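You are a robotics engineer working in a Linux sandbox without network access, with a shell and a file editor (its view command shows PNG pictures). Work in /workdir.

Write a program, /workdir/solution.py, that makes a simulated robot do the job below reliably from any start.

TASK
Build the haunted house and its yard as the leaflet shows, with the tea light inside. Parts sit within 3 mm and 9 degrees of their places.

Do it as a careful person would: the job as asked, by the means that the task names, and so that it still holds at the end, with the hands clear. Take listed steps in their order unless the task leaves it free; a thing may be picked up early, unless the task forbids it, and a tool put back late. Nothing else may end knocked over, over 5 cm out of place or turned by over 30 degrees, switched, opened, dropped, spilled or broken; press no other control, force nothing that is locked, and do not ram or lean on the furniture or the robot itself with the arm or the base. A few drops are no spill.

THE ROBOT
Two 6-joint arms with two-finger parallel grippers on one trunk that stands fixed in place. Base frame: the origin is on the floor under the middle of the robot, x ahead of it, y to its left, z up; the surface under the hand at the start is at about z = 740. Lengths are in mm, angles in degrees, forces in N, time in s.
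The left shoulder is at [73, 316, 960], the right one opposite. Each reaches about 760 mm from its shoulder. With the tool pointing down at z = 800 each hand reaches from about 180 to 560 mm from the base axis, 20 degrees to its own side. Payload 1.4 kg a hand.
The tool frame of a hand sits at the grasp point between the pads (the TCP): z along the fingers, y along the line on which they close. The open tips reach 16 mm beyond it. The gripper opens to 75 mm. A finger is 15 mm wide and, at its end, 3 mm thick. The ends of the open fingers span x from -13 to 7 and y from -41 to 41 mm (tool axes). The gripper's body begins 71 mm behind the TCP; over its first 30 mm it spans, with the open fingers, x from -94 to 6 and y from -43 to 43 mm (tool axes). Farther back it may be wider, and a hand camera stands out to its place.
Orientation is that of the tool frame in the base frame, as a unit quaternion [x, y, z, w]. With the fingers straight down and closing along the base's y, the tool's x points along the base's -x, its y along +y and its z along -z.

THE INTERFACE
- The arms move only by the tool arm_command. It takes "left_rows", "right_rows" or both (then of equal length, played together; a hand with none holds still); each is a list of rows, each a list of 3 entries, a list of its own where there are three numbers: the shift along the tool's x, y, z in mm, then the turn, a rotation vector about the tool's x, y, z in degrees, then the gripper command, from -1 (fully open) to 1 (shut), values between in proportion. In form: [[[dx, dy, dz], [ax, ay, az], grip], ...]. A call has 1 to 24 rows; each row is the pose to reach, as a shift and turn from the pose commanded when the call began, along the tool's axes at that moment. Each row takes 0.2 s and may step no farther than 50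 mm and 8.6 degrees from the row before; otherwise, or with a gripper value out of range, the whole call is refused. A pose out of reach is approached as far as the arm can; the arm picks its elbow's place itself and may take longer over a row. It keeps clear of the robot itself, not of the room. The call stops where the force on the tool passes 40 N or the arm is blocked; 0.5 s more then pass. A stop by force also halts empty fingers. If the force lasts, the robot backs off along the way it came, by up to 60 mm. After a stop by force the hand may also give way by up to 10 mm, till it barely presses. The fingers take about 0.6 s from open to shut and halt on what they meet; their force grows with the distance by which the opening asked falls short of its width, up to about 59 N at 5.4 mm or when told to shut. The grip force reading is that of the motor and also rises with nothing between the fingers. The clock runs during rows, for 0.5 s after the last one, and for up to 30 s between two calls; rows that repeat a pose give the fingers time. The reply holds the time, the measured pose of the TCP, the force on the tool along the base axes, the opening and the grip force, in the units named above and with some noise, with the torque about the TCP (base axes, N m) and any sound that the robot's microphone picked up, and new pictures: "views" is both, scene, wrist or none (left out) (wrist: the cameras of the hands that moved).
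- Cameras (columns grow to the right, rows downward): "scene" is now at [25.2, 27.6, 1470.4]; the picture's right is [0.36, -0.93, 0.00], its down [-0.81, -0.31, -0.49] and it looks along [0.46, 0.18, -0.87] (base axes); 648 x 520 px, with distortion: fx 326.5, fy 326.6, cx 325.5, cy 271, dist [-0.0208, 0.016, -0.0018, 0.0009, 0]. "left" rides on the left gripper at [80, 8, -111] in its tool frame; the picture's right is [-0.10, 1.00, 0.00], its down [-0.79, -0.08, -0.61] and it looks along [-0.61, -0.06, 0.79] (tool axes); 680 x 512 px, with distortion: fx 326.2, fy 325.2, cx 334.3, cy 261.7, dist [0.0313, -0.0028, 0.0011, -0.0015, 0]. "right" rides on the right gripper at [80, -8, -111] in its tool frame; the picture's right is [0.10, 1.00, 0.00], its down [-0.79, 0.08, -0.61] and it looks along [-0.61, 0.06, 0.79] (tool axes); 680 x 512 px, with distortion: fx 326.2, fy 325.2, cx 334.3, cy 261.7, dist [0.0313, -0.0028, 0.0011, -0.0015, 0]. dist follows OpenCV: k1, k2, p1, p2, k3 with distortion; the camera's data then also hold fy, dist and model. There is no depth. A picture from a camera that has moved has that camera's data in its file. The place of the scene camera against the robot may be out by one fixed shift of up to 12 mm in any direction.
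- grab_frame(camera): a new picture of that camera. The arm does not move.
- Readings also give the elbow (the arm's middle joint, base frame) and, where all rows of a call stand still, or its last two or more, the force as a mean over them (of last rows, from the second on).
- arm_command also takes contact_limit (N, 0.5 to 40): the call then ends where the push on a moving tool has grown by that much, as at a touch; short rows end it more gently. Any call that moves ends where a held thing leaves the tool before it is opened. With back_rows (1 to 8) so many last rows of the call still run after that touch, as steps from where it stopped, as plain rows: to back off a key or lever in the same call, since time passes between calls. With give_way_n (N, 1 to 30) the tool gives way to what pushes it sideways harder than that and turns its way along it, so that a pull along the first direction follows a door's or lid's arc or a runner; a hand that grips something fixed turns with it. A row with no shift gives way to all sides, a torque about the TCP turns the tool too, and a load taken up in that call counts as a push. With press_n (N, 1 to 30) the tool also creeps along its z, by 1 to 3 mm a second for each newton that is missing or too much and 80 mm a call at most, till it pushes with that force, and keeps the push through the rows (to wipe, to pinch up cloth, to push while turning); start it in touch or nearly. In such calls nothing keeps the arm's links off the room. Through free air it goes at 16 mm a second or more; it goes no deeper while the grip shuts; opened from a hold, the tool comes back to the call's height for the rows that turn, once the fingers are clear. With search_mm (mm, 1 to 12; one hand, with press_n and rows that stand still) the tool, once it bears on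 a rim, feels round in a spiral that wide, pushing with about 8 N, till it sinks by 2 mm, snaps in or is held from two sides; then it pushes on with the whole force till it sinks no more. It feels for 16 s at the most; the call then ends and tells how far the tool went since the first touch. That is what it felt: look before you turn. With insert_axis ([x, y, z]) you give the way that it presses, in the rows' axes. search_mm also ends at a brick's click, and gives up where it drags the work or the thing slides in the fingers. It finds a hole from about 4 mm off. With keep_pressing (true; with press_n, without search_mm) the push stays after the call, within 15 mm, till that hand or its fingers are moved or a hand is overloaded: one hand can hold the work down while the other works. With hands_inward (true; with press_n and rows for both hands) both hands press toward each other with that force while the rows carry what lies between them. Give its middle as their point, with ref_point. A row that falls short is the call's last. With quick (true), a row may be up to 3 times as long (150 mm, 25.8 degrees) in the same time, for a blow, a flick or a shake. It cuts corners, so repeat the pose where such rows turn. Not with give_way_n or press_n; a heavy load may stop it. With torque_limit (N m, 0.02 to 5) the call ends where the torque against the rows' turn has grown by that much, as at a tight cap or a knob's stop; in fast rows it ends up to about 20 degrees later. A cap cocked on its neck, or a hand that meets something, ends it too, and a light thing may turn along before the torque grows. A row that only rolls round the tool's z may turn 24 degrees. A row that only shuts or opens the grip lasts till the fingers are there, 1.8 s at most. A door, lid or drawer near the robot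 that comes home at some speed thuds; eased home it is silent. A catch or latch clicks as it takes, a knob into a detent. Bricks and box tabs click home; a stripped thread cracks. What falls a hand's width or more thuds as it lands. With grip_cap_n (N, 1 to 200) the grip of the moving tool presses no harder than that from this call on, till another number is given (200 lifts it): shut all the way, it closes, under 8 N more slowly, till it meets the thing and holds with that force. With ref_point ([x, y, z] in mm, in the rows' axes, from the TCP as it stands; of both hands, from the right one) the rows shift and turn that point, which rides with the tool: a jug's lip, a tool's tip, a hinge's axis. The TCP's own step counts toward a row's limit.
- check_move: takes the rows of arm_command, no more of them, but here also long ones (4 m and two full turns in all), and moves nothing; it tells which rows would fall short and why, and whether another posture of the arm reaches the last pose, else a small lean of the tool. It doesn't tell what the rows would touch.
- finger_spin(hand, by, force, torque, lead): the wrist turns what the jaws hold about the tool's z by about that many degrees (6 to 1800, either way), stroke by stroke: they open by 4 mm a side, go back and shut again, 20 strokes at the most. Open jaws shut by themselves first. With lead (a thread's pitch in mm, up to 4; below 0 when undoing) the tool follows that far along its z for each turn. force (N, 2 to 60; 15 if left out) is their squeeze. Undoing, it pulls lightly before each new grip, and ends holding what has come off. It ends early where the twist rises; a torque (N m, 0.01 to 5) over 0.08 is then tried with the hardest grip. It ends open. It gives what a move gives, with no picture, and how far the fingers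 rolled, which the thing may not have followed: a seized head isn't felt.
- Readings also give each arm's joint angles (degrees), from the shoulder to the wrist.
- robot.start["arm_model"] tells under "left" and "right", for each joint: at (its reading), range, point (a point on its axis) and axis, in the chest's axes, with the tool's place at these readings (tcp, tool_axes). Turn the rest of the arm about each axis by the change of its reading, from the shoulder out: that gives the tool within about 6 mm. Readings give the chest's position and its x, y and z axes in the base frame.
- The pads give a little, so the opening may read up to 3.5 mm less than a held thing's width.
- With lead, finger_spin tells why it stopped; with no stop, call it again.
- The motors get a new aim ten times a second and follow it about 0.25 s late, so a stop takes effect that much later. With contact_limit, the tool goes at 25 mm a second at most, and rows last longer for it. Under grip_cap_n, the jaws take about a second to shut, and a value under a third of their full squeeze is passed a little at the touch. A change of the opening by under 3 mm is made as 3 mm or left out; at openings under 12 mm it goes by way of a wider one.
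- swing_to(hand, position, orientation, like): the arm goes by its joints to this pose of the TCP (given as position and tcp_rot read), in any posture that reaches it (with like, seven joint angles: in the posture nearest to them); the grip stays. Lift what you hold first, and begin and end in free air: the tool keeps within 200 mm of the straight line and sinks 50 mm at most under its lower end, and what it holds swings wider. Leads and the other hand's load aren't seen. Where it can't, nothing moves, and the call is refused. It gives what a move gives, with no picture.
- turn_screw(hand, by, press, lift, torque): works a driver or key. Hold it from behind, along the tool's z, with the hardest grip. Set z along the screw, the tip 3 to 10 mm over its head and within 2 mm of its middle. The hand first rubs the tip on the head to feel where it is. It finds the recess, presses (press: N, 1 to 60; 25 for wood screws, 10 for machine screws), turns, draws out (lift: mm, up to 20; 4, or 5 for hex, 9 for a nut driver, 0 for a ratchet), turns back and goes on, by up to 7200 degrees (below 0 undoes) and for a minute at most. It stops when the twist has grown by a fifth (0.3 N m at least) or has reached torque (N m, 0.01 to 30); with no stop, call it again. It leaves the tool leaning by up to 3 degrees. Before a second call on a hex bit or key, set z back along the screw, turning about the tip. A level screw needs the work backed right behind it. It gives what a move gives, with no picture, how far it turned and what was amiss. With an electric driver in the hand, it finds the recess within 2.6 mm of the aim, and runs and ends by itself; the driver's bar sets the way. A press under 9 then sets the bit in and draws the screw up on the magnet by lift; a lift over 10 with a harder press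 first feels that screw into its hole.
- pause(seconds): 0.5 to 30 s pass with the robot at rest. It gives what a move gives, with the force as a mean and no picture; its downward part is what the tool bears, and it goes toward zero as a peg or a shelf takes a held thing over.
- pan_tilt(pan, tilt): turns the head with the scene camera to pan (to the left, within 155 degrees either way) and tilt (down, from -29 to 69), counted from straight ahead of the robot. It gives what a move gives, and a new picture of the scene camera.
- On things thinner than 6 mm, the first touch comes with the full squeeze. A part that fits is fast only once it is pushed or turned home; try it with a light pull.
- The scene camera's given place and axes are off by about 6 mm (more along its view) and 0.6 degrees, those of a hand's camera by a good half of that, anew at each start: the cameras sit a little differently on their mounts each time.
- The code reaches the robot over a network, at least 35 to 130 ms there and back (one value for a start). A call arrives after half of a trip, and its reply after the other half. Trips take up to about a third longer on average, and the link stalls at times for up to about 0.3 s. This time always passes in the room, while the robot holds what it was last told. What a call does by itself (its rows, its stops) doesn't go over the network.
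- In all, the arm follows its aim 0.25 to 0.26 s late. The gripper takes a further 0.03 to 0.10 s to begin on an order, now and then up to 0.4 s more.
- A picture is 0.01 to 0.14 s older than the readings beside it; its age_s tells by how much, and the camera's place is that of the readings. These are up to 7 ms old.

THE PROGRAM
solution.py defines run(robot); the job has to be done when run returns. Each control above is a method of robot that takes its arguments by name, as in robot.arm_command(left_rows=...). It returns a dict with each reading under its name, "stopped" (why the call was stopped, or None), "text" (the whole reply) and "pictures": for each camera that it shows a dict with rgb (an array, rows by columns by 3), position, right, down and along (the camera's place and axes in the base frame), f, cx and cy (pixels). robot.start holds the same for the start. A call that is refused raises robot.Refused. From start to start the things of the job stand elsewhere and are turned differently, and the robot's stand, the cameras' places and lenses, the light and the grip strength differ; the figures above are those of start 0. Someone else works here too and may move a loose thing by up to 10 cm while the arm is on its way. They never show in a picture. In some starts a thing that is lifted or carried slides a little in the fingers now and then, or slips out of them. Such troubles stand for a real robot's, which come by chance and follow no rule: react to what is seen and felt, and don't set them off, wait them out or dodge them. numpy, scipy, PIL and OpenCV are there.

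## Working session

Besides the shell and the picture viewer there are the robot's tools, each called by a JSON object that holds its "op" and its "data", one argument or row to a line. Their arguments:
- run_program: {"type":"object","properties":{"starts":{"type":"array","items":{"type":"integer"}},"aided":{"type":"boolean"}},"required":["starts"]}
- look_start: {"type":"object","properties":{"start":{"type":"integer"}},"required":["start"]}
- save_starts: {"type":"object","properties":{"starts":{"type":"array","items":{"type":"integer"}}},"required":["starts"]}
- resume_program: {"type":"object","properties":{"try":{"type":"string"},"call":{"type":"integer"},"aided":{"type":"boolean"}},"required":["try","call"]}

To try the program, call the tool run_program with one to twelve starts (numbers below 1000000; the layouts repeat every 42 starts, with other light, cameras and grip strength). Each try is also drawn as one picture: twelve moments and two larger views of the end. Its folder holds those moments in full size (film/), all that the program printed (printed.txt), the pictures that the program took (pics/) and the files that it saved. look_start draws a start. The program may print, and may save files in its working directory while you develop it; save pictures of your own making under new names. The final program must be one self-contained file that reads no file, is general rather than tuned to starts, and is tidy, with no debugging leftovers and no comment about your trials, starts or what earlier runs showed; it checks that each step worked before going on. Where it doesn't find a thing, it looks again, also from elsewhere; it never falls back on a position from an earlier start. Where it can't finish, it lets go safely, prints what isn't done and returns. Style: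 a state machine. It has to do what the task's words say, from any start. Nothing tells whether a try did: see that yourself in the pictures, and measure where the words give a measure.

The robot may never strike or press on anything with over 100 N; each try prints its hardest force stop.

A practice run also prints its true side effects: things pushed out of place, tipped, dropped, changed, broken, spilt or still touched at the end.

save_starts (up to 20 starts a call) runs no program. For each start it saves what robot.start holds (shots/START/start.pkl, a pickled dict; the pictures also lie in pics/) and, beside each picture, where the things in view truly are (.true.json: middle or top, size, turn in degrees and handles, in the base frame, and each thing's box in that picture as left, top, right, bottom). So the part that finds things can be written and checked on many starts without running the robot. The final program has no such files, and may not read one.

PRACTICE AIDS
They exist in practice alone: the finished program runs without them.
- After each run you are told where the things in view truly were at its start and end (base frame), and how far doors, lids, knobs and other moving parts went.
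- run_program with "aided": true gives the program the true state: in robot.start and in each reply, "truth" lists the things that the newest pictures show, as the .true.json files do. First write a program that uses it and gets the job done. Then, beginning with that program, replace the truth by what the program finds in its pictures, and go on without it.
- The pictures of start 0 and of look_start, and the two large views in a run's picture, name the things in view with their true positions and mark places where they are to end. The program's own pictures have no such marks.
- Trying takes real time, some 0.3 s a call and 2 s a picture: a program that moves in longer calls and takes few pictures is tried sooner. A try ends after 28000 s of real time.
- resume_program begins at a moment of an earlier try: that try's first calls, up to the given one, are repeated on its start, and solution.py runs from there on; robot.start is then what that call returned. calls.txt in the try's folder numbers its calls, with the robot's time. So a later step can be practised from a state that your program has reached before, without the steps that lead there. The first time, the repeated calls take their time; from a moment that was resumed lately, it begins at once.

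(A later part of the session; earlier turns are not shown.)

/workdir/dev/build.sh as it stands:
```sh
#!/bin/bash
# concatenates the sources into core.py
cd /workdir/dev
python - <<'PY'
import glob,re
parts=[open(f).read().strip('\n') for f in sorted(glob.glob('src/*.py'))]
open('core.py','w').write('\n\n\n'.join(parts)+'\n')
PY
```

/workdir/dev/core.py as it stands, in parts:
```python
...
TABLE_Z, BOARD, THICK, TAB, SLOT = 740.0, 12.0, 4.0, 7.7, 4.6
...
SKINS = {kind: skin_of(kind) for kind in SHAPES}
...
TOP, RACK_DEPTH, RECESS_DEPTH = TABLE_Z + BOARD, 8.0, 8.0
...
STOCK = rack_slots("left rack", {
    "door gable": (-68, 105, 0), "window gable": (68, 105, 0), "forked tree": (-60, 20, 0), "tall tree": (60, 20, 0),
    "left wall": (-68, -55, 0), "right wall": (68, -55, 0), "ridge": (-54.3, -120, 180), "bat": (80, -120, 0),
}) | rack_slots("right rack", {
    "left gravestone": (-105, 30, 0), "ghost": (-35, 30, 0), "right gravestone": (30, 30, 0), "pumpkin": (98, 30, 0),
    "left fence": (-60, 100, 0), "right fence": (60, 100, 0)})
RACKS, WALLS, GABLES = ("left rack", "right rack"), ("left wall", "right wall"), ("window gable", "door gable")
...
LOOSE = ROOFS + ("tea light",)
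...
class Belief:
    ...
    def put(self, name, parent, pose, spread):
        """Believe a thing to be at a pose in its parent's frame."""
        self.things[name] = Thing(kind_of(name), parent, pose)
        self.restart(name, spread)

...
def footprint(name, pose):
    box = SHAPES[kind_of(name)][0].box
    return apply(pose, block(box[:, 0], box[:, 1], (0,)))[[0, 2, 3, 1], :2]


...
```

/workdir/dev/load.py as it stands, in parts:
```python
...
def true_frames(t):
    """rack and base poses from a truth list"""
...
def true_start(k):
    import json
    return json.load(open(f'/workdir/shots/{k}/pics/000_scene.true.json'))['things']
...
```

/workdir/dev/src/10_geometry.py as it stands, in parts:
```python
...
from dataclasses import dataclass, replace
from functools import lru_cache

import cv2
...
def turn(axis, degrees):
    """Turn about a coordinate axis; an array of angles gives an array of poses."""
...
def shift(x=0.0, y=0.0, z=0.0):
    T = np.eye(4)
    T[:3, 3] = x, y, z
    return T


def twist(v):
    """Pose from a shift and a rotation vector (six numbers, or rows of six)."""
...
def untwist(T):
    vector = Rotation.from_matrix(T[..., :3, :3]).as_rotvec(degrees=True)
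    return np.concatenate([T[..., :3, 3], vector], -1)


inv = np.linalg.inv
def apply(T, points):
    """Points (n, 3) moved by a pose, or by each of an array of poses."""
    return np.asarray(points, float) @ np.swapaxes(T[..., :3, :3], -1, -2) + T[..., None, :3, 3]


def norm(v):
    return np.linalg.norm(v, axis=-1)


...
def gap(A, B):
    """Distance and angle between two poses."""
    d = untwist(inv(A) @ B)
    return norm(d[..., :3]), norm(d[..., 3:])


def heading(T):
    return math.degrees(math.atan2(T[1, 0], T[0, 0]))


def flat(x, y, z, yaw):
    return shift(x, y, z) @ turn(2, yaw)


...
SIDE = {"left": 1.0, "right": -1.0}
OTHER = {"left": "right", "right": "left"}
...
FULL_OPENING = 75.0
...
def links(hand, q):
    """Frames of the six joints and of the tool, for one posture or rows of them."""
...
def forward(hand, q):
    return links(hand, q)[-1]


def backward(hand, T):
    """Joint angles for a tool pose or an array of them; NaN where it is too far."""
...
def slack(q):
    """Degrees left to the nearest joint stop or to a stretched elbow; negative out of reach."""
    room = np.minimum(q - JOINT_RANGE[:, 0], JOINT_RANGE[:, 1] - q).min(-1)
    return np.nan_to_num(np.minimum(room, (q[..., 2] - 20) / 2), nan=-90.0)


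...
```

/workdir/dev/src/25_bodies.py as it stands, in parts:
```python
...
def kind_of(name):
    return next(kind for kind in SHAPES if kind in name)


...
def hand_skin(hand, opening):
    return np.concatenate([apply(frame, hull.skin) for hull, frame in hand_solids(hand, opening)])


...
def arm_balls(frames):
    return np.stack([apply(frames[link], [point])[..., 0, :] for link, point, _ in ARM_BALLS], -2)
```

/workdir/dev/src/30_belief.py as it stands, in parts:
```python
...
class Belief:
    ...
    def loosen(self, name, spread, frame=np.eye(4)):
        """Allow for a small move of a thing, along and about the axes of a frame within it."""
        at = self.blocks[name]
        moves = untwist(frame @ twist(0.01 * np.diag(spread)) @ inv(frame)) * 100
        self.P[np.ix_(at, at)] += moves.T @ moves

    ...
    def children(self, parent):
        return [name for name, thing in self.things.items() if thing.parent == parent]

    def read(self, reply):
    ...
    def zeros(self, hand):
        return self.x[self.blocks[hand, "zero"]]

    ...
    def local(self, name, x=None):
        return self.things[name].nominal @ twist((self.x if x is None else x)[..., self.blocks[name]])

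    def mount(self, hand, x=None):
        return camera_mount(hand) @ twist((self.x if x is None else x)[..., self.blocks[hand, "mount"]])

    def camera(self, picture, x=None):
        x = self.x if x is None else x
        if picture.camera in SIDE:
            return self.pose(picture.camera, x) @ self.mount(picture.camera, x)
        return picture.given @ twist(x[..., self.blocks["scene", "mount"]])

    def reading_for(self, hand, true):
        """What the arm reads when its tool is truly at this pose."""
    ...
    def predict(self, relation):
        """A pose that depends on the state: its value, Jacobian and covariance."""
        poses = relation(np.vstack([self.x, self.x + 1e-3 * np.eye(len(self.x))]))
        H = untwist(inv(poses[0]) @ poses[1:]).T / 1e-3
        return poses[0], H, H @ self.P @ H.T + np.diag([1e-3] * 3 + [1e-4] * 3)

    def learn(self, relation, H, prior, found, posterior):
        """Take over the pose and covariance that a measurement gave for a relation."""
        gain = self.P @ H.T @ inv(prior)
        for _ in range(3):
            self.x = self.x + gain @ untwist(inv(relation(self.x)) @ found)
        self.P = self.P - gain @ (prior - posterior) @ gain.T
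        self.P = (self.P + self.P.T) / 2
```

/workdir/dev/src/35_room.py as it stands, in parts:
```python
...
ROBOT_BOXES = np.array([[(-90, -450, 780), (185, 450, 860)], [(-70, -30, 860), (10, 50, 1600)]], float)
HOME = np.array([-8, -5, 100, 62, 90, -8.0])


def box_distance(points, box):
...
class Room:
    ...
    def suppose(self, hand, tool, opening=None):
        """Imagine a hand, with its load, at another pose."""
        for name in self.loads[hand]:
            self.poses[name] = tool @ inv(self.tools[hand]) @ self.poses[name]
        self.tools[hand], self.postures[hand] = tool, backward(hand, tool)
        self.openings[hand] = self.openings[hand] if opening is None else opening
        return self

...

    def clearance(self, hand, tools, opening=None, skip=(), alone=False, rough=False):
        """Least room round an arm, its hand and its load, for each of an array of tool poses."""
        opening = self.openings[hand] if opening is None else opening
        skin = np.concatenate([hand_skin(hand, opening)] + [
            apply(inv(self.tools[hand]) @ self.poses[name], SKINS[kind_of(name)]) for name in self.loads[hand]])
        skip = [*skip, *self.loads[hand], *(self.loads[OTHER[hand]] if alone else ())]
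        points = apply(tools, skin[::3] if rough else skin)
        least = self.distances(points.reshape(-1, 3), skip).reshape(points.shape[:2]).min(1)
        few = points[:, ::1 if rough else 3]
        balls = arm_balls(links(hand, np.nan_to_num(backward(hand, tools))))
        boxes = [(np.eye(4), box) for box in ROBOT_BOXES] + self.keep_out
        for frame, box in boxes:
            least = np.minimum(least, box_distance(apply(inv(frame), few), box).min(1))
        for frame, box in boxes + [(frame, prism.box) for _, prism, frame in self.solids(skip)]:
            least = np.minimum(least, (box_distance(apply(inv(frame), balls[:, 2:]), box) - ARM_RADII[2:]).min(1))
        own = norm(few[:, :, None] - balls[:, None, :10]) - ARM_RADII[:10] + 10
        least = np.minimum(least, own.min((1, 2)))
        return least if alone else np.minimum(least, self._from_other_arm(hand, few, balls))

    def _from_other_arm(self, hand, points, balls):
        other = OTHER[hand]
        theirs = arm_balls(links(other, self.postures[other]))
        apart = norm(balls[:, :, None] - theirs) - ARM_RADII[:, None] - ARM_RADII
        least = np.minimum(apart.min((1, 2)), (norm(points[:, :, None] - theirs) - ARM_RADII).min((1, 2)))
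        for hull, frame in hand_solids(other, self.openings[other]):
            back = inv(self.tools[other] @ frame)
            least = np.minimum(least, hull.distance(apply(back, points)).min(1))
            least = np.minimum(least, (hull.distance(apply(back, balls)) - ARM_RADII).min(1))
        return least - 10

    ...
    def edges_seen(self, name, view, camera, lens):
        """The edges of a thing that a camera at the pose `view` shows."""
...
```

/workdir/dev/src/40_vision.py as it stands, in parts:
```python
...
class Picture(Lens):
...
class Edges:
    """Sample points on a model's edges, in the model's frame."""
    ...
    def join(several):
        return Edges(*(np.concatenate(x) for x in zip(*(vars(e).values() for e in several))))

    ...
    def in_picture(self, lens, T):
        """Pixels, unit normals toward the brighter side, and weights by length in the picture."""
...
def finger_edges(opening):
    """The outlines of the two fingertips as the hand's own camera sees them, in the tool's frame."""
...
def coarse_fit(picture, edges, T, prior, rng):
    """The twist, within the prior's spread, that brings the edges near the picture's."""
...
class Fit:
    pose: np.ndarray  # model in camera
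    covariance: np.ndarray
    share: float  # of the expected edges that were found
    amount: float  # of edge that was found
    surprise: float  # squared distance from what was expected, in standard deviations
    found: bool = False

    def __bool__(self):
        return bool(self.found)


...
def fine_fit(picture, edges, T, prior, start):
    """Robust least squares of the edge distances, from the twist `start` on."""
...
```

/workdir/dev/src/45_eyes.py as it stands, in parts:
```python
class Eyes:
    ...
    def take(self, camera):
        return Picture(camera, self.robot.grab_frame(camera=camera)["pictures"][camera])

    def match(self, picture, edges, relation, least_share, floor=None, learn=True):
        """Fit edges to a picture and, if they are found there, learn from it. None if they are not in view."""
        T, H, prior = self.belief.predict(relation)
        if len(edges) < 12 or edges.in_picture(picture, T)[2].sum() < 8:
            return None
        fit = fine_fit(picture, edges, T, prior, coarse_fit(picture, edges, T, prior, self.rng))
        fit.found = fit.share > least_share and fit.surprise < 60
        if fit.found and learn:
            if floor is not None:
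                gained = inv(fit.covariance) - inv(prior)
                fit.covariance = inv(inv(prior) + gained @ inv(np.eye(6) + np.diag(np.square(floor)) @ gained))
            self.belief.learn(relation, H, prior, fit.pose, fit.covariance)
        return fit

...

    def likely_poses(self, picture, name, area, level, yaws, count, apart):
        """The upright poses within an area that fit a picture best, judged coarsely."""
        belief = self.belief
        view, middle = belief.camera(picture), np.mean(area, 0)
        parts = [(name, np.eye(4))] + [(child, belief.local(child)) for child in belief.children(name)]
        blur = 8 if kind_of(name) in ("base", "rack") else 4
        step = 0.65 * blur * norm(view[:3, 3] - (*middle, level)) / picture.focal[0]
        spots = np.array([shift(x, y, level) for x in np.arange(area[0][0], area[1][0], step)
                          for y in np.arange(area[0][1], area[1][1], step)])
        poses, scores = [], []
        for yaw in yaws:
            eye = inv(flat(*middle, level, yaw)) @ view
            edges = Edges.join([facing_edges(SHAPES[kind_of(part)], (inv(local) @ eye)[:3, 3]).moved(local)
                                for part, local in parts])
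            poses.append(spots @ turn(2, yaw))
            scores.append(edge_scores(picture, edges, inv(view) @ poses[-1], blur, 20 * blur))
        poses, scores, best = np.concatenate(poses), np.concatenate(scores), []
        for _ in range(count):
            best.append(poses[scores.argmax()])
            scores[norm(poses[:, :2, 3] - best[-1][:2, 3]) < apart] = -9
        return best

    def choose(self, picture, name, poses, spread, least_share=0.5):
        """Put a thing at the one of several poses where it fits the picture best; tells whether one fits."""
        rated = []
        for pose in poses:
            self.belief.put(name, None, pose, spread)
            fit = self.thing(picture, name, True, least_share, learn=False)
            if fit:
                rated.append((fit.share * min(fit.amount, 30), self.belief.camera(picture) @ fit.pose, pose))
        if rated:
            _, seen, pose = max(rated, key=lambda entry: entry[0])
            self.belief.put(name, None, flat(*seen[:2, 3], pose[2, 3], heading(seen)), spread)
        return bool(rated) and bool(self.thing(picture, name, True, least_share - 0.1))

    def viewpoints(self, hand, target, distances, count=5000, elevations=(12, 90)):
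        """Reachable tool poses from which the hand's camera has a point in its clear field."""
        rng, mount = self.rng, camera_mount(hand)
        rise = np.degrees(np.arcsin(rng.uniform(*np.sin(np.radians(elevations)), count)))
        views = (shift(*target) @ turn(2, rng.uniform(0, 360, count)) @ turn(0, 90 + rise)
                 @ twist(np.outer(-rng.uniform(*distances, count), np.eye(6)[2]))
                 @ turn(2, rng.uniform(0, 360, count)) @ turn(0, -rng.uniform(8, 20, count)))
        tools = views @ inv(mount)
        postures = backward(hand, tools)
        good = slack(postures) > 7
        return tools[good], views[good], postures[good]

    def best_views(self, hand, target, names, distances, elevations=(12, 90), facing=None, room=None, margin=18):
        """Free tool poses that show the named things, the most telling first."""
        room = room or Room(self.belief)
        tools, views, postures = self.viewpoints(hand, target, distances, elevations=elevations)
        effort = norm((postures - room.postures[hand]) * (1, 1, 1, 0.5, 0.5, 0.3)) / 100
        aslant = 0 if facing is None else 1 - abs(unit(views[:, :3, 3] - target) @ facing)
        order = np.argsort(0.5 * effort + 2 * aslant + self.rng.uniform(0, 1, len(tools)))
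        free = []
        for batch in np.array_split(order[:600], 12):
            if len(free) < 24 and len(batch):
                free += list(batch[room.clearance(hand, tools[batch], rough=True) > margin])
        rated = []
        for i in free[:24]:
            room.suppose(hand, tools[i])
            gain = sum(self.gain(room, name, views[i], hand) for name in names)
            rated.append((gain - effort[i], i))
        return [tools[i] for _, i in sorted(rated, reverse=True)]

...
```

```bash
cd /workdir/dev && python - <<'E'
import re
def sub(path, old, new, count=1):
    s=open(path).read()
    assert old in s, (path, old)
    open(path,'w').write(s.replace(old,new,count))

sub('src/10_geometry.py','from functools import lru_cache\n','from enum import Enum, auto\nfrom functools import lru_cache\n')
sub('src/40_vision.py','    found: bool = False\n','    found: bool = False\n    lesson: tuple = ()  # what the belief needs to learn from it\n')

s=open('src/45_eyes.py').read()
a=s.index('    def match('); b=s.index('    def likely_poses(')
s=s[:a]+'''    def match(self, picture, edges, relation, least_share, floor=None):
        """Fit edges to a picture; None if they are not in view."""
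        T, H, prior = self.belief.predict(relation)
        if len(edges) < 12 or edges.in_picture(picture, T)[2].sum() < 8:
            return None
        fit = fine_fit(picture, edges, T, prior, coarse_fit(picture, edges, T, prior, self.rng))
        fit.found, fit.lesson = fit.share > least_share and fit.surprise < 60, (relation, H, prior)
        if floor is not None:
            gained = inv(fit.covariance) - inv(prior)
            fit.covariance = inv(inv(prior) + gained @ inv(np.eye(6) + np.diag(np.square(floor)) @ gained))
        return fit

    def accept(self, fit):
        if fit:
            self.belief.learn(*fit.lesson, fit.pose, fit.covariance)
        return fit

    def fingers(self, picture):
        hand = picture.camera
        return self.accept(self.match(picture, finger_edges(self.belief.arms[hand].opening),
                                      lambda x: inv(self.belief.mount(hand, x)), 0.5))

    def thing(self, picture, name, without=None, least_share=0.5):
        """Fit a thing, with the pieces that stand in it, where it is believed to be."""
        belief, room = self.belief, Room(self.belief)
        view = belief.camera(picture)
        names = [name] + [child for child in belief.children(name) if child != without]
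        edges = Edges.join([room.edges_seen(part, view, picture.camera, picture).moved(
            inv(room.poses[name]) @ room.poses[part]) for part in names])
        return self.match(picture, edges, lambda x: inv(belief.camera(picture, x)) @ belief.pose(name, x),
                          least_share, [0.4] * 3 + [0.15] * 3 if len(names) > 1 else None)

    def find(self, picture, name, moves=None, frame=np.eye(4), without=None):
        """Learn where a thing is. If it fits poorly, it is also sought as far round as it may have moved."""
        fit = self.thing(picture, name, without)
        if fit is not None and moves is not None and (fit.share < 0.75 or fit.surprise > 25):
            before = self.belief.P.copy()
            self.belief.loosen(name, moves, frame)
            wider = self.thing(picture, name, without)
            if wider and wider.share > fit.share + (0.1 if fit.surprise < 25 else -0.03):
                return self.accept(wider)
            self.belief.P = before
        return self.accept(fit)

'''+s[b:]
a=s.index('    def choose('); b=s.index('    def viewpoints(')
s=s[:a]+'''    def choose(self, picture, name, poses, spread, least_share=0.5):
        """Put a thing at the one of several poses where it fits the picture best; gives that fit."""
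        belief, rated = self.belief, []
        before = belief.things[name].parent, belief.local(name), spread
        for pose in poses:
            belief.put(name, None, pose, spread)
            fit = self.thing(picture, name, least_share=least_share)
            if fit:
                rated.append((fit.share * min(fit.amount, 30), fit, pose))
        if not rated:
            belief.put(name, *before)
            return None
        _, fit, pose = max(rated, key=lambda entry: entry[0])
        belief.put(name, None, pose, spread)
        return self.accept(fit)

'''+s[b:]
open('src/45_eyes.py','w').write(s)

sub('src/35_room.py','''        skin = np.concatenate([hand_skin(hand, opening)] + [
            apply(inv(self.tools[hand]) @ self.poses[name], SKINS[kind_of(name)]) for name in self.loads[hand]])
''','''        skin = self.skin(hand, opening)
''')
sub('src/35_room.py','''    def clearance(self, hand''','''    def skin(self, hand, opening):
        """Points on a hand and its load, in the tool's frame."""
        return np.concatenate([hand_skin(hand, round(opening))] + [
            apply(inv(self.tools[hand]) @ self.poses[name], SKINS[kind_of(name)]) for name in self.loads[hand]])

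    def clearance(self, hand''')
sub('src/35_room.py','''    def _from_other_arm(self''','''    def from_other_arm(self, hand, tools):
        return self._from_other_arm(hand, apply(tools, self.skin(hand, self.openings[hand])[::3]),
                                    arm_balls(links(hand, np.nan_to_num(backward(hand, tools)))))

    def _from_other_arm(self''')
sub('src/35_room.py','''HOME = np.array([-8, -5, 100, 62, 90, -8.0])
''','''HOME = np.array([-8, -5, 100, 62, 90, -8.0])
PARKED = np.array([-45, -10, 100, 70, 90, 0.0])
''')
E
cat > src/50_moving.py <<'E'
# --------------------------------------------------------------------------
# Moving the arms
# --------------------------------------------------------------------------

STICTION = np.array([0.09, 0.42, 0.22, 0.2, 0.1, 0.3])  # how far each joint trails its command while it moves
STIFFNESS = np.array([80, 80, 80, 12, 10, 10]) * 1000 * math.pi / 180  # N mm per degree


class Trouble(Exception):
    """A step did not go as it should."""


class NoRoute(Trouble):
    """An arm cannot get there; nothing has moved."""


def between(A, B, step=49.0, turn_step=8.4):
    """Poses on the straight way from A to B, without A."""
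    d = untwist(inv(A) @ B)
    count = max(1, math.ceil(norm(d[:3]) / step), math.ceil(norm(d[3:]) / turn_step))
    return ramp(A, B, count)


def ramp(A, B, count):
    return list(A @ twist(np.arange(1, count + 1)[:, None] / count * untwist(inv(A) @ B)))


class Arms:
    def __init__(self, robot, belief, rng):
        self.robot, self.belief, self.rng = robot, belief, rng
        belief.read(robot.start)
        self.aims = {hand: arm.reading for hand, arm in belief.arms.items()}
        self.grips = {hand: -1.0 for hand in SIDE}

    def play(self, hand, aims, **options):
        """Lead a hand through poses given as the arm reads them."""
        aims = [pose for A, B in zip([self.aims[hand], *aims], aims) for pose in between(A, B)]
        for first in range(0, len(aims), 24):
            some = aims[first:first + 24]
            steps = untwist(inv(self.aims[hand]) @ np.array(some))
            rows = [[step[:3].tolist(), step[3:].tolist(), self.grips[hand]] for step in steps]
            reply = self.robot.arm_command(**{hand + "_rows": rows}, **options)
            self.belief.read(reply)
            stop = reply["stopped"] or next((reply[key] for key in reply if "reach" in key), None)
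            self.aims[hand] = self.belief.arms[hand].reading if stop else some[-1]
            if stop:
                raise Trouble(f"the {hand} arm stopped: {stop}")

    def set_opening(self, hand, opening):
        """The jaws go to this opening with the hand's next move."""
        self.grips[hand] = 1 - 2 * opening / FULL_OPENING

    def jaws(self, hand, opening, **options):
        self.set_opening(hand, opening)
        self.play(hand, [self.aims[hand]] * 2, **options)

    def posture_for(self, hand, goal):
        posture = backward(hand, self.belief.reading_for(hand, goal))
        if slack(posture) < -1:
            raise NoRoute(f"a pose is out of the {hand} arm's reach")
        return posture

    def travel(self, hand, posture, step=45.0):
        """Go to a posture round all obstacles."""
        room = Room(self.belief)
        room.openings[hand] = max(room.openings[hand], (1 - self.grips[hand]) * FULL_OPENING / 2)
        route = room.route(hand, posture, self.rng)
        if route is None:
            raise NoRoute(f"no free way for the {hand} arm")
        aims, last = [], np.nan_to_num(backward(hand, self.aims[hand]))
        for q in route:
            fine = forward(hand, last + np.linspace(0, 1, 41)[:, None] * (q - last))
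            distances, angles = gap(fine[:-1], fine[1:])
            along = np.r_[0, np.cumsum(np.maximum(distances / step, angles / 7.5))]
            parts = np.interp(np.linspace(0, along[-1], math.ceil(along[-1]) + 2)[1:], along, np.linspace(0, 1, 41))
            aims += list(forward(hand, last + parts[:, None] * (q - last)))
            aims.append(aims[-1])
            last = q
        self.play(hand, aims)

    def park(self, hand, posture=PARKED):
        if abs(self.belief.arms[hand].joints - posture).max() > 3:
            self.travel(hand, posture)

    def go(self, hand, goal, then=()):
        """Travel to a true tool pose. The other arm makes way for it, and for the poses that follow."""
        posture, other = self.posture_for(hand, goal), OTHER[hand]
        for aside in (self.belief.arms[other].joints, HOME, PARKED):
            room = Room(self.belief).suppose(other, forward(other, aside))
            if aside is PARKED or room.from_other_arm(hand, np.array([goal, *then])).min() > 22:
                try:
                    self.park(other, aside)
                    return self.travel(hand, posture)
                except NoRoute:
                    if aside is PARKED:
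                        raise

    def lead(self, hand, goal):
        """The command that brings the tool to a true pose in spite of the joints' friction."""
        wanted = self.posture_for(hand, goal)
        missing = wanted - backward(hand, self.belief.arms[hand].reading)
        return forward(hand, wanted + STICTION * np.clip(missing / 0.08, -1, 1))

    def slide(self, hand, *goals, step=15.0):
        """Go straight to each of some true tool poses."""
        aims = [self.aims[hand]]
        for goal in goals:
            aims += between(aims[-1], self.lead(hand, goal), step, 3.0)
        self.play(hand, aims[1:])

    def settle(self, hand, goal, tolerance, frame=np.eye(4), tries=4):
        """Correct the tool's pose until a frame that rides on it is where it should be."""
        for _ in range(tries):
            if (abs(untwist(inv(goal @ frame) @ self.belief.pose(hand) @ frame)[:3]) < tolerance).all():
                return
            self.slide(hand, goal)

    def bearing(self, hand, goal, force, point):
        """The command under which the tool, held at a true pose, exerts a force at a point."""
        wanted = self.posture_for(hand, goal)
        moved = apply(forward(hand, wanted + np.vstack([np.zeros(6), 0.01 * np.eye(6)])), apply(inv(goal), [point]))[:, 0]
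        torques = (moved[1:] - moved[0]) @ force / math.radians(0.01)
        return forward(hand, wanted + torques / STIFFNESS)

    def relax(self, hand):
        """Stop pushing, and stay where the arm is."""
        self.play(hand, ramp(self.aims[hand], self.belief.arms[hand].reading, 2))
E
cat > src/65_finding.py <<'E'
# --------------------------------------------------------------------------
# Finding the things
# --------------------------------------------------------------------------

TABLE = np.array([(200, -560), (700, 600)])
BOARDS = ("base",) + RACKS
NOWHERE = shift(z=-500)
IN_SLOT = [0.5, 0.2, 0.2, 0.5, 0.2, 0.2]
BOARD_MOVES, LOOSE_MOVES = [8, 8, 0, 0, 0, 4], [6, 6, 2, 3, 3, 7]


@dataclass
class Search:
    """How a thing is sought in a picture from afar."""
    side: tuple  # the range of y where it is sought first
    yaws: range
    candidates: int
    spread: list
    alike: tuple = (np.eye(4),)  # poses in which it looks much the same


RACK_YAWS, ROOF_ALIKE = range(-114, -65, 6), (np.eye(4), flat(9, 0, 0, 180))
SEARCHES = {
    "base": Search((-200, 300), range(0, 360, 8), 2, [8, 8, 0.1, 0.05, 0.05, 4], tuple(turn(2, [0, 90, 180, 270]))),
    "left rack": Search((100, 560), RACK_YAWS, 3, [8, 8, 0.1, 0.05, 0.05, 4]),
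    "right rack": Search((-480, 0), RACK_YAWS, 3, [8, 8, 0.1, 0.05, 0.05, 4]),
    "left roof board": Search((-480, 100), range(0, 180, 12), 4, [5, 5, 3, 4, 4, 7], ROOF_ALIKE),
    "right roof board": Search((-480, 100), range(0, 180, 12), 4, [5, 5, 3, 4, 4, 7], ROOF_ALIKE),
    "tea light": Search((-520, 100), range(1), 6, [4, 4, 5, 6, 6, 0]),
}


class Missing(Trouble):
    """A thing is not where it was."""

    def __init__(self, name):
        super().__init__(f"the {name} is not where it was")
        self.name = name


def tilt_of(pose):
    return math.degrees(math.acos(min(1.0, pose[2, 2])))


class Finder:
    def __init__(self, robot, belief, arms, eyes):
        self.robot, self.belief, self.arms, self.eyes = robot, belief, arms, eyes
        for name in SEARCHES:
            belief.put(name, None, NOWHERE, [0] * 6)
        for name, spot in STOCK.items():
            belief.put(name, spot.board, spot.place, IN_SLOT)
        belief.keep_out = [(np.eye(4), np.array([(200, -900, 0), (1200, 900, 885.0)]))]
        self.behind, self.front = None, None

    def search(self, picture, name, widely):
        """Seek a thing in one picture: near where it last was, or else on its side of the table."""
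        search, last = SEARCHES[name], self.belief.pose(name)
        area, yaws = np.c_[TABLE[:, 0], search.side], search.yaws
        if widely:
            area, yaws = TABLE, range(0, 360, yaws.step) if len(yaws) > 1 else yaws
        elif last[2, 3] > 0:
            area = last[:2, 3] + [[-130], [130]]
            yaws = heading(last) + np.arange(-42, 43, 6) if name in RACKS else yaws
        poses = self.eyes.likely_poses(picture, name, area, TOP - 4 * (name == "tea light"), yaws, search.candidates, 40)
        others = np.array([self.belief.pose(other)[:3, 3] for other in LOOSE if other != name])
        poses = [pose @ alike for pose in poses for alike in search.alike
                 if name in BOARDS or norm(others - pose[:3, 3]).min() > 45]
        return self.eyes.choose(picture, name, poses, search.spread)

    def overviews(self):
        """Pictures of the whole table: from the head with the arms out of its way, then from elsewhere."""
        for hand in SIDE:
            self.arms.park(hand)
        yield self.eyes.take("scene")
        for pan in (0, -25, 25):
            yield Picture("scene", self.robot.pan_tilt(pan=pan, tilt=58)["pictures"]["scene"])
        for hand in SIDE:
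            self.arms.park(hand, np.array([15, 0, 75, 90, 90, 0.0]))
            yield self.eyes.take(hand)
            self.arms.park(hand)

    def survey(self, names):
        """Find things from afar; gives those that were not found."""
        for attempt, picture in enumerate(self.overviews()):
            for name in (name for name in BOARDS if name not in names):
                self.eyes.find(picture, name, BOARD_MOVES)
            names = [name for name in names if not self.search(picture, name, attempt > 0)]
            if not names:
                break
        if not set(names) & set(BOARDS):
            self.fence_in()
        return names

    def fence_in(self):
        """Keep the arms high wherever other things may stand: behind the boards and beside the kit."""
        corners = {name: footprint(name, self.belief.pose(name)) for name in SEARCHES if self.belief.pose(name)[2, 3] > 0}
        if self.behind is None:
            x, y = self.belief.pose("base")[:2, 3]
            self.front = min(corners[rack][:, 0].min() for rack in RACKS)
            self.behind = [(self.belief.pose(rack), np.array([(-200, 160, -50), (200, 500, 115.0)])) for rack in RACKS]
            self.behind.append((np.eye(4), np.array([(x + 180, y - 230, 0), (1200, y + 230, 1050)])))
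        across = np.concatenate(list(corners.values()))[:, 1]
        self.belief.keep_out = self.behind + [(np.eye(4), np.array([(200, low, 0), (1200, high, 885.0)])) for low, high in (
            (across.max() + 90, 1200), (-1200, across.min() - 90))]

    def view(self, hand, views):
        """Take a picture from the first of some tool poses that the hand can get to."""
        for tool in views[:5]:
            try:
                self.arms.go(hand, tool)
                return self.eyes.take(hand)
            except NoRoute:
                continue
        return None

    def boards_in(self, picture, without=None):
        return {name: self.eyes.find(picture, name, BOARD_MOVES, without=without) for name in BOARDS}

    def calibrate(self, hand, wanted=4):
        """Learn an arm's errors from pictures of its fingers and of the base in unlike postures."""
        used, good = [self.belief.arms[hand].joints], 0
        for _ in range(wanted + 3):
            tools, _, postures = self.eyes.viewpoints(hand, self.belief.pose("base")[:3, 3], (250, 340), elevations=(42, 90))
            unlike = np.min([norm((postures - q) * (0.5, 1, 1, 1, 1, 0.5)) for q in used], 0)
            tools = tools[np.argsort(abs(unlike - 60) + norm(postures - used[-1]) / 8)[:100]]
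            picture = self.view(hand, tools[Room(self.belief).clearance(hand, tools, alone=True, rough=True) > 27])
            if picture is None:
                continue
            used.append(self.belief.arms[hand].joints)
            if good < 2:
                self.eyes.fingers(picture)
            good += bool(self.boards_in(picture)["base"])
            if good == wanted:
                return
        raise Missing("base")

    def close_views(self, name, count, distances=(170, 250), elevations=(45, 90)):
        """Pictures of a thing from nearby, by the nearer hand first."""
        middle = apply(self.belief.pose(name), SKINS[kind_of(name)]).mean(0)
        for hand in sorted(SIDE, key=lambda hand: -SIDE[hand] * middle[1]):
            for _ in range(count):
                picture = self.view(hand, self.eyes.best_views(hand, middle, [name], distances, elevations, alone=True))
                if picture is not None:
                    yield picture

    def examine(self, name):
        """A close look at a loose thing, which may lie either way round, and aslant on a board's edge."""
        search, last = SEARCHES[name], self.belief.pose(name)
        level = [flat(*last[:2, 3], TOP - 3, heading(last)) @ alike for alike in search.alike]
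        aslant = [pose @ shift(z=10) @ turn(2, way) @ turn(0, 20) @ turn(2, -way) @ shift(z=-10)
                  for pose in level for way in range(0, 360, 60)]
        for picture in self.close_views(name, 2):
            self.boards_in(picture)
            spread = np.multiply(search.spread, (1, 1, 1.5, 1.2, 1.2, 1))
            fit = self.eyes.choose(picture, name, level, spread, 0.75) or self.eyes.choose(picture, name, level + aslant, spread, 0.6)
            if fit:
                pose = self.belief.pose(name)
                support = min((TABLE_Z, TOP), key=lambda z: abs(z - pose[2, 3]))
                if tilt_of(pose) < 6 and abs(pose[2, 3] - support) < 5:
                    self.belief.put(name, None, flat(*pose[:2, 3], support, heading(pose)), np.multiply(spread, 0.3))
                    self.eyes.find(picture, name)
                return
        raise Missing(name)
E
python - <<'E'
def sub(path, old, new, count=1):
    s=open(path).read()
    assert old in s, (path, old)
    open(path,'w').write(s.replace(old,new,count))
sub('/workdir/dev/src/45_eyes.py','''facing=None, room=None, margin=18):
        """Free tool poses that show the named things, the most telling first."""
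        room = room or Room(self.belief)
''','''facing=None, alone=False):
        """Free tool poses that show the named things, the most telling first."""
        room = Room(self.belief)
''')
sub('/workdir/dev/src/45_eyes.py','room.clearance(hand, tools[batch], rough=True) > margin','room.clearance(hand, tools[batch], alone=alone, rough=True) > 20')
E
./build.sh
cat > t_scene.py <<'E'
import os; os.environ['OMP_NUM_THREADS']='1'; os.environ['OPENBLAS_NUM_THREADS']='1'
from load import *
cv2.setNumThreads(1)
class R: pass
for k in map(int,sys.argv[1:]):
    r=R(); r.start=pickle.load(open(f'/workdir/shots/{k}/start.pkl','rb')); B=Belief(); rng=np.random.default_rng(0); A=Arms(r,B,rng); E=Eyes(r,B,rng); Fi=Finder(r,B,A,E)
    p=Picture('scene',r.start['pictures']['scene']); F=true_frames(true_start(k)); t0=time.time(); out=[]
    for n in SEARCHES:
        f=Fi.search(p,n,False)
        s=f'{n[:1]}{n.split()[-1][:2]} {f.share if f else 0:.2f}'
        if n in F: s+=' '+str(untwist(inv(F[n])@B.pose(n))[[0,1,5]].round().astype(int))
        out.append(s)
    print(k,'|'.join(out),f'{time.time()-t0:.1f}s',flush=True)
    rel={n:inv(B.pose('right rack'))@B.pose(n) for n in LOOSE}
    os.makedirs('lay',exist_ok=True); pickle.dump((F,rel),open(f'lay/{k}.pkl','wb'))
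E
(python t_scene.py $(seq 0 2 41) > /tmp/a.txt &  python t_scene.py $(seq 1 2 41) > /tmp/b.txt; wait); sort -n /tmp/a.txt /tmp/b.txt
```

```text
0 bba 0.96 [-1 -1  0]|lra 0.85 [ 2 -4  0]|rra 0.73 [ 3 -4  0]|lbo 0.83|rbo 0.81|tli 0.80 10.2s
1 bba 0.93 [15  1  0]|lra 0.79 [12  1  0]|rra 0.75 [16 -2  0]|lbo 0.86|rbo 0.81|tli 1.00 7.3s
2 bba 0.97 [ 2 -7  0]|lra 0.88 [ 4 -8  0]|rra 0.84 [ 6 -8  0]|lbo 0.80|rbo 0.76|tli 1.00 8.1s
3 bba 0.93 [18 -2  0]|lra 0.88 [16 -1  0]|rra 0.90 [20  2  0]|lbo 0.85|rbo 0.82|tli 0.73 7.9s
4 bba 0.88 [-5  5  0]|lra 0.75 [-9  1  0]|rra 0.70 [-6  3  0]|lbo 0.87|rbo 0.86|tli 0.99 6.2s
5 bba 0.88 [ -2 -10   0]|lra 0.78 [-16  11   0]|rra 0.83 [-1  4  0]|lbo 0.89|rbo 0.81|tli 1.00 6.3s
6 bba 0.89 [27 -1  0]|lra 0.78 [25 -3 -1]|rra 0.69 [ 26 -11  -1]|lbo 0.73|rbo 0.73|tli 1.00 7.4s
7 bba 0.92 [-19  10   1]|lra 0.84 [-18   8   0]|rra 0.84 [-17  13   0]|lbo 0.95|rbo 0.68|tli 1.00 6.0s
8 bba 0.90 [0 1 0]|lra 0.87 [ 3 -4  0]|rra 0.77 [4 1 0]|lbo 0.82|rbo 0.81|tli 1.00 11.0s
9 bba 0.95 [-6 10  0]|lra 0.85 [-6  9  0]|rra 0.82 [-6 10  0]|lbo 0.82|rbo 0.81|tli 1.00 7.4s
10 bba 0.93 [-3  1  0]|lra 0.81 [-5  2  0]|rra 0.80 [-15   9   0]|lbo 0.84|rbo 0.83|tli 1.00 7.2s
11 bba 0.94 [ 2  3 -1]|lra 0.87 [-3 -1  0]|rra 0.87 [-11   5   0]|lbo 0.85|rbo 0.84|tli 1.00 10.1s
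12 bba 0.93 [10 -2  0]|lra 0.83 [  4 -18   1]|rra 0.80 [ 3 -7  1]|lbo 0.85|rbo 0.81|tli 1.00 8.0s
13 bba 0.86 [ 6 14 -1]|lra 0.82 [ 3 17 -1]|rra 0.86 [2 9 0]|lbo 0.85|rbo 0.82|tli 0.86 8.9s
14 bba 0.92 [-6  5  0]|lra 0.87 [-5  6  0]|rra 0.81 [-2  7  0]|lbo 0.84|rbo 0.71|tli 0.99 10.6s
15 bba 0.81 [ 4 -5  0]|lra 0.85 [ 2 -4  0]|rra 0.84 [  4 -19   0]|lbo 0.85|rbo 0.81|tli 0.86 7.9s
16 bba 0.93 [ 6 24  1]|lra 0.84 [ 5 18  0]|rra 0.82 [10  7  0]|lbo 0.87|rbo 0.87|tli 1.00 8.2s
17 bba 0.95 [-7 12 -1]|lra 0.82 [-10  10   0]|rra 0.88 [-10  21   0]|lbo 0.85|rbo 0.82|tli 1.00 7.2s
18 bba 0.87 [-11   4  -1]|lra 0.83 [-7  6 -1]|rra 0.84 [-3 -9 -1]|lbo 0.85|rbo 0.84|tli 0.78 8.0s
19 bba 0.82 [-2 -6  1]|lra 0.79 [ -4 -13   1]|rra 0.82 [-5 -8  1]|lbo 0.86|rbo 0.83|tli 1.00 7.7s
20 bba 0.96 [-13  -8   0]|lra 0.84 [-10 -13   0]|rra 0.85 [-9 -8  0]|lbo 0.84|rbo 0.87|tli 1.00 6.5s
21 bba 0.87 [0 7 1]|lra 0.84 [2 2 1]|rra 0.82 [ 6 21  1]|lbo 0.87|rbo 0.78|tli 1.00 9.7s
22 bba 0.85 [ 18 -16   0]|lra 0.81 [ 19 -15   0]|rra 0.82 [  7 -17   0]|lbo 0.83|rbo 0.76|tli 1.00 10.3s
23 bba 0.94 [0 8 1]|lra 0.80 [ -2 -14   0]|rra 0.70 [ 2 -7  1]|lbo 0.86|rbo 0.74|tli 0.00 9.5s
24 bba 0.84 [ -5 -11   0]|lra 0.88 [-9  3  0]|rra 0.82 [-6  5  0]|lbo 0.75|rbo 0.70|tli 1.00 10.3s
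25 bba 0.95 [-4 13  0]|lra 0.82 [ 1 -5  0]|rra 0.80 [ 3 -8  0]|lbo 0.87|rbo 0.82|tli 1.00 9.4s
26 bba 0.97 [-10  -3   0]|lra 0.86 [-7 -8  0]|rra 0.78 [-6 -2  1]|lbo 0.83|rbo 0.80|tli 1.00 11.6s
27 bba 0.92 [3 5 0]|lra 0.77 [5 5 0]|rra 0.68 [8 4 0]|lbo 0.86|rbo 0.85|tli 1.00 6.7s
28 bba 0.90 [-18   6   1]|lra 0.85 [-8 -6  1]|rra 0.81 [-6  3  1]|lbo 0.85|rbo 0.73|tli 1.00 10.9s
29 bba 0.80 [-10  -2  -1]|lra 0.78 [-13  -2  -1]|rra 0.75 [ -9 -24  -1]|lbo 0.85|rbo 0.77|tli 1.00 6.5s
30 bba 0.94 [ 8  2 -1]|lra 0.84 [11  0  0]|rra 0.85 [12 -4  0]|lbo 0.83|rbo 0.79|tli 1.00 10.4s
31 bba 0.81 [  8 -18  -1]|lra 0.87 [14 26 -1]|rra 0.82 [16 17 -1]|lbo 0.85|rbo 0.85|tli 0.95 9.1s
32 bba 0.87 [-3 -5  0]|lra 0.85 [-3 -5  0]|rra 0.80 [-1 -9  0]|lbo 0.77|rbo 0.83|tli 1.00 10.2s
33 bba 0.94 [-8 24  0]|lra 0.84 [-8 21  0]|rra 0.83 [-6 23  0]|lbo 0.80|rbo 0.77|tli 0.88 9.7s
34 bba 0.98 [4 1 0]|lra 0.89 [ 3 -3  0]|rra 0.91 [5 1 0]|lbo 0.77|rbo 0.75|tli 1.00 11.9s
35 bba 0.96 [-11  12   0]|lra 0.85 [-12   5   0]|rra 0.93 [-11   9   0]|lbo 0.90|rbo 0.75|tli 1.00 10.0s
36 bba 0.95 [17 15  0]|lra 0.84 [14 16  0]|rra 0.83 [ 5 20  0]|lbo 0.79|rbo 0.77|tli 1.00 12.4s
37 bba 0.95 [10  2  0]|lra 0.81 [10  5  0]|rra 0.70 [11  2  0]|lbo 0.82|rbo 0.73|tli 1.00 8.9s
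38 bba 0.92 [-13   0   1]|lra 0.80 [ -6 -14   1]|rra 0.91 [ -6 -25   0]|lbo 0.86|rbo 0.83|tli 1.00 8.7s
39 bba 0.91 [-18  19   0]|lra 0.79 [-16  13   0]|rra 0.80 [-34  22   1]|lbo 0.85|rbo 0.83|tli 0.96 7.7s
40 bba 0.88 [ -5 -14   0]|lra 0.84 [ -4 -19   0]|rra 0.91 [-11 -10   1]|lbo 0.86|rbo 0.99|tli 0.99 5.9s
41 bba 0.94 [-10  12   0]|lra 0.83 [-10   5   0]|rra 0.78 [ 0 -4  0]|lbo 0.85|rbo 0.85|tli 1.00 8.6s
```

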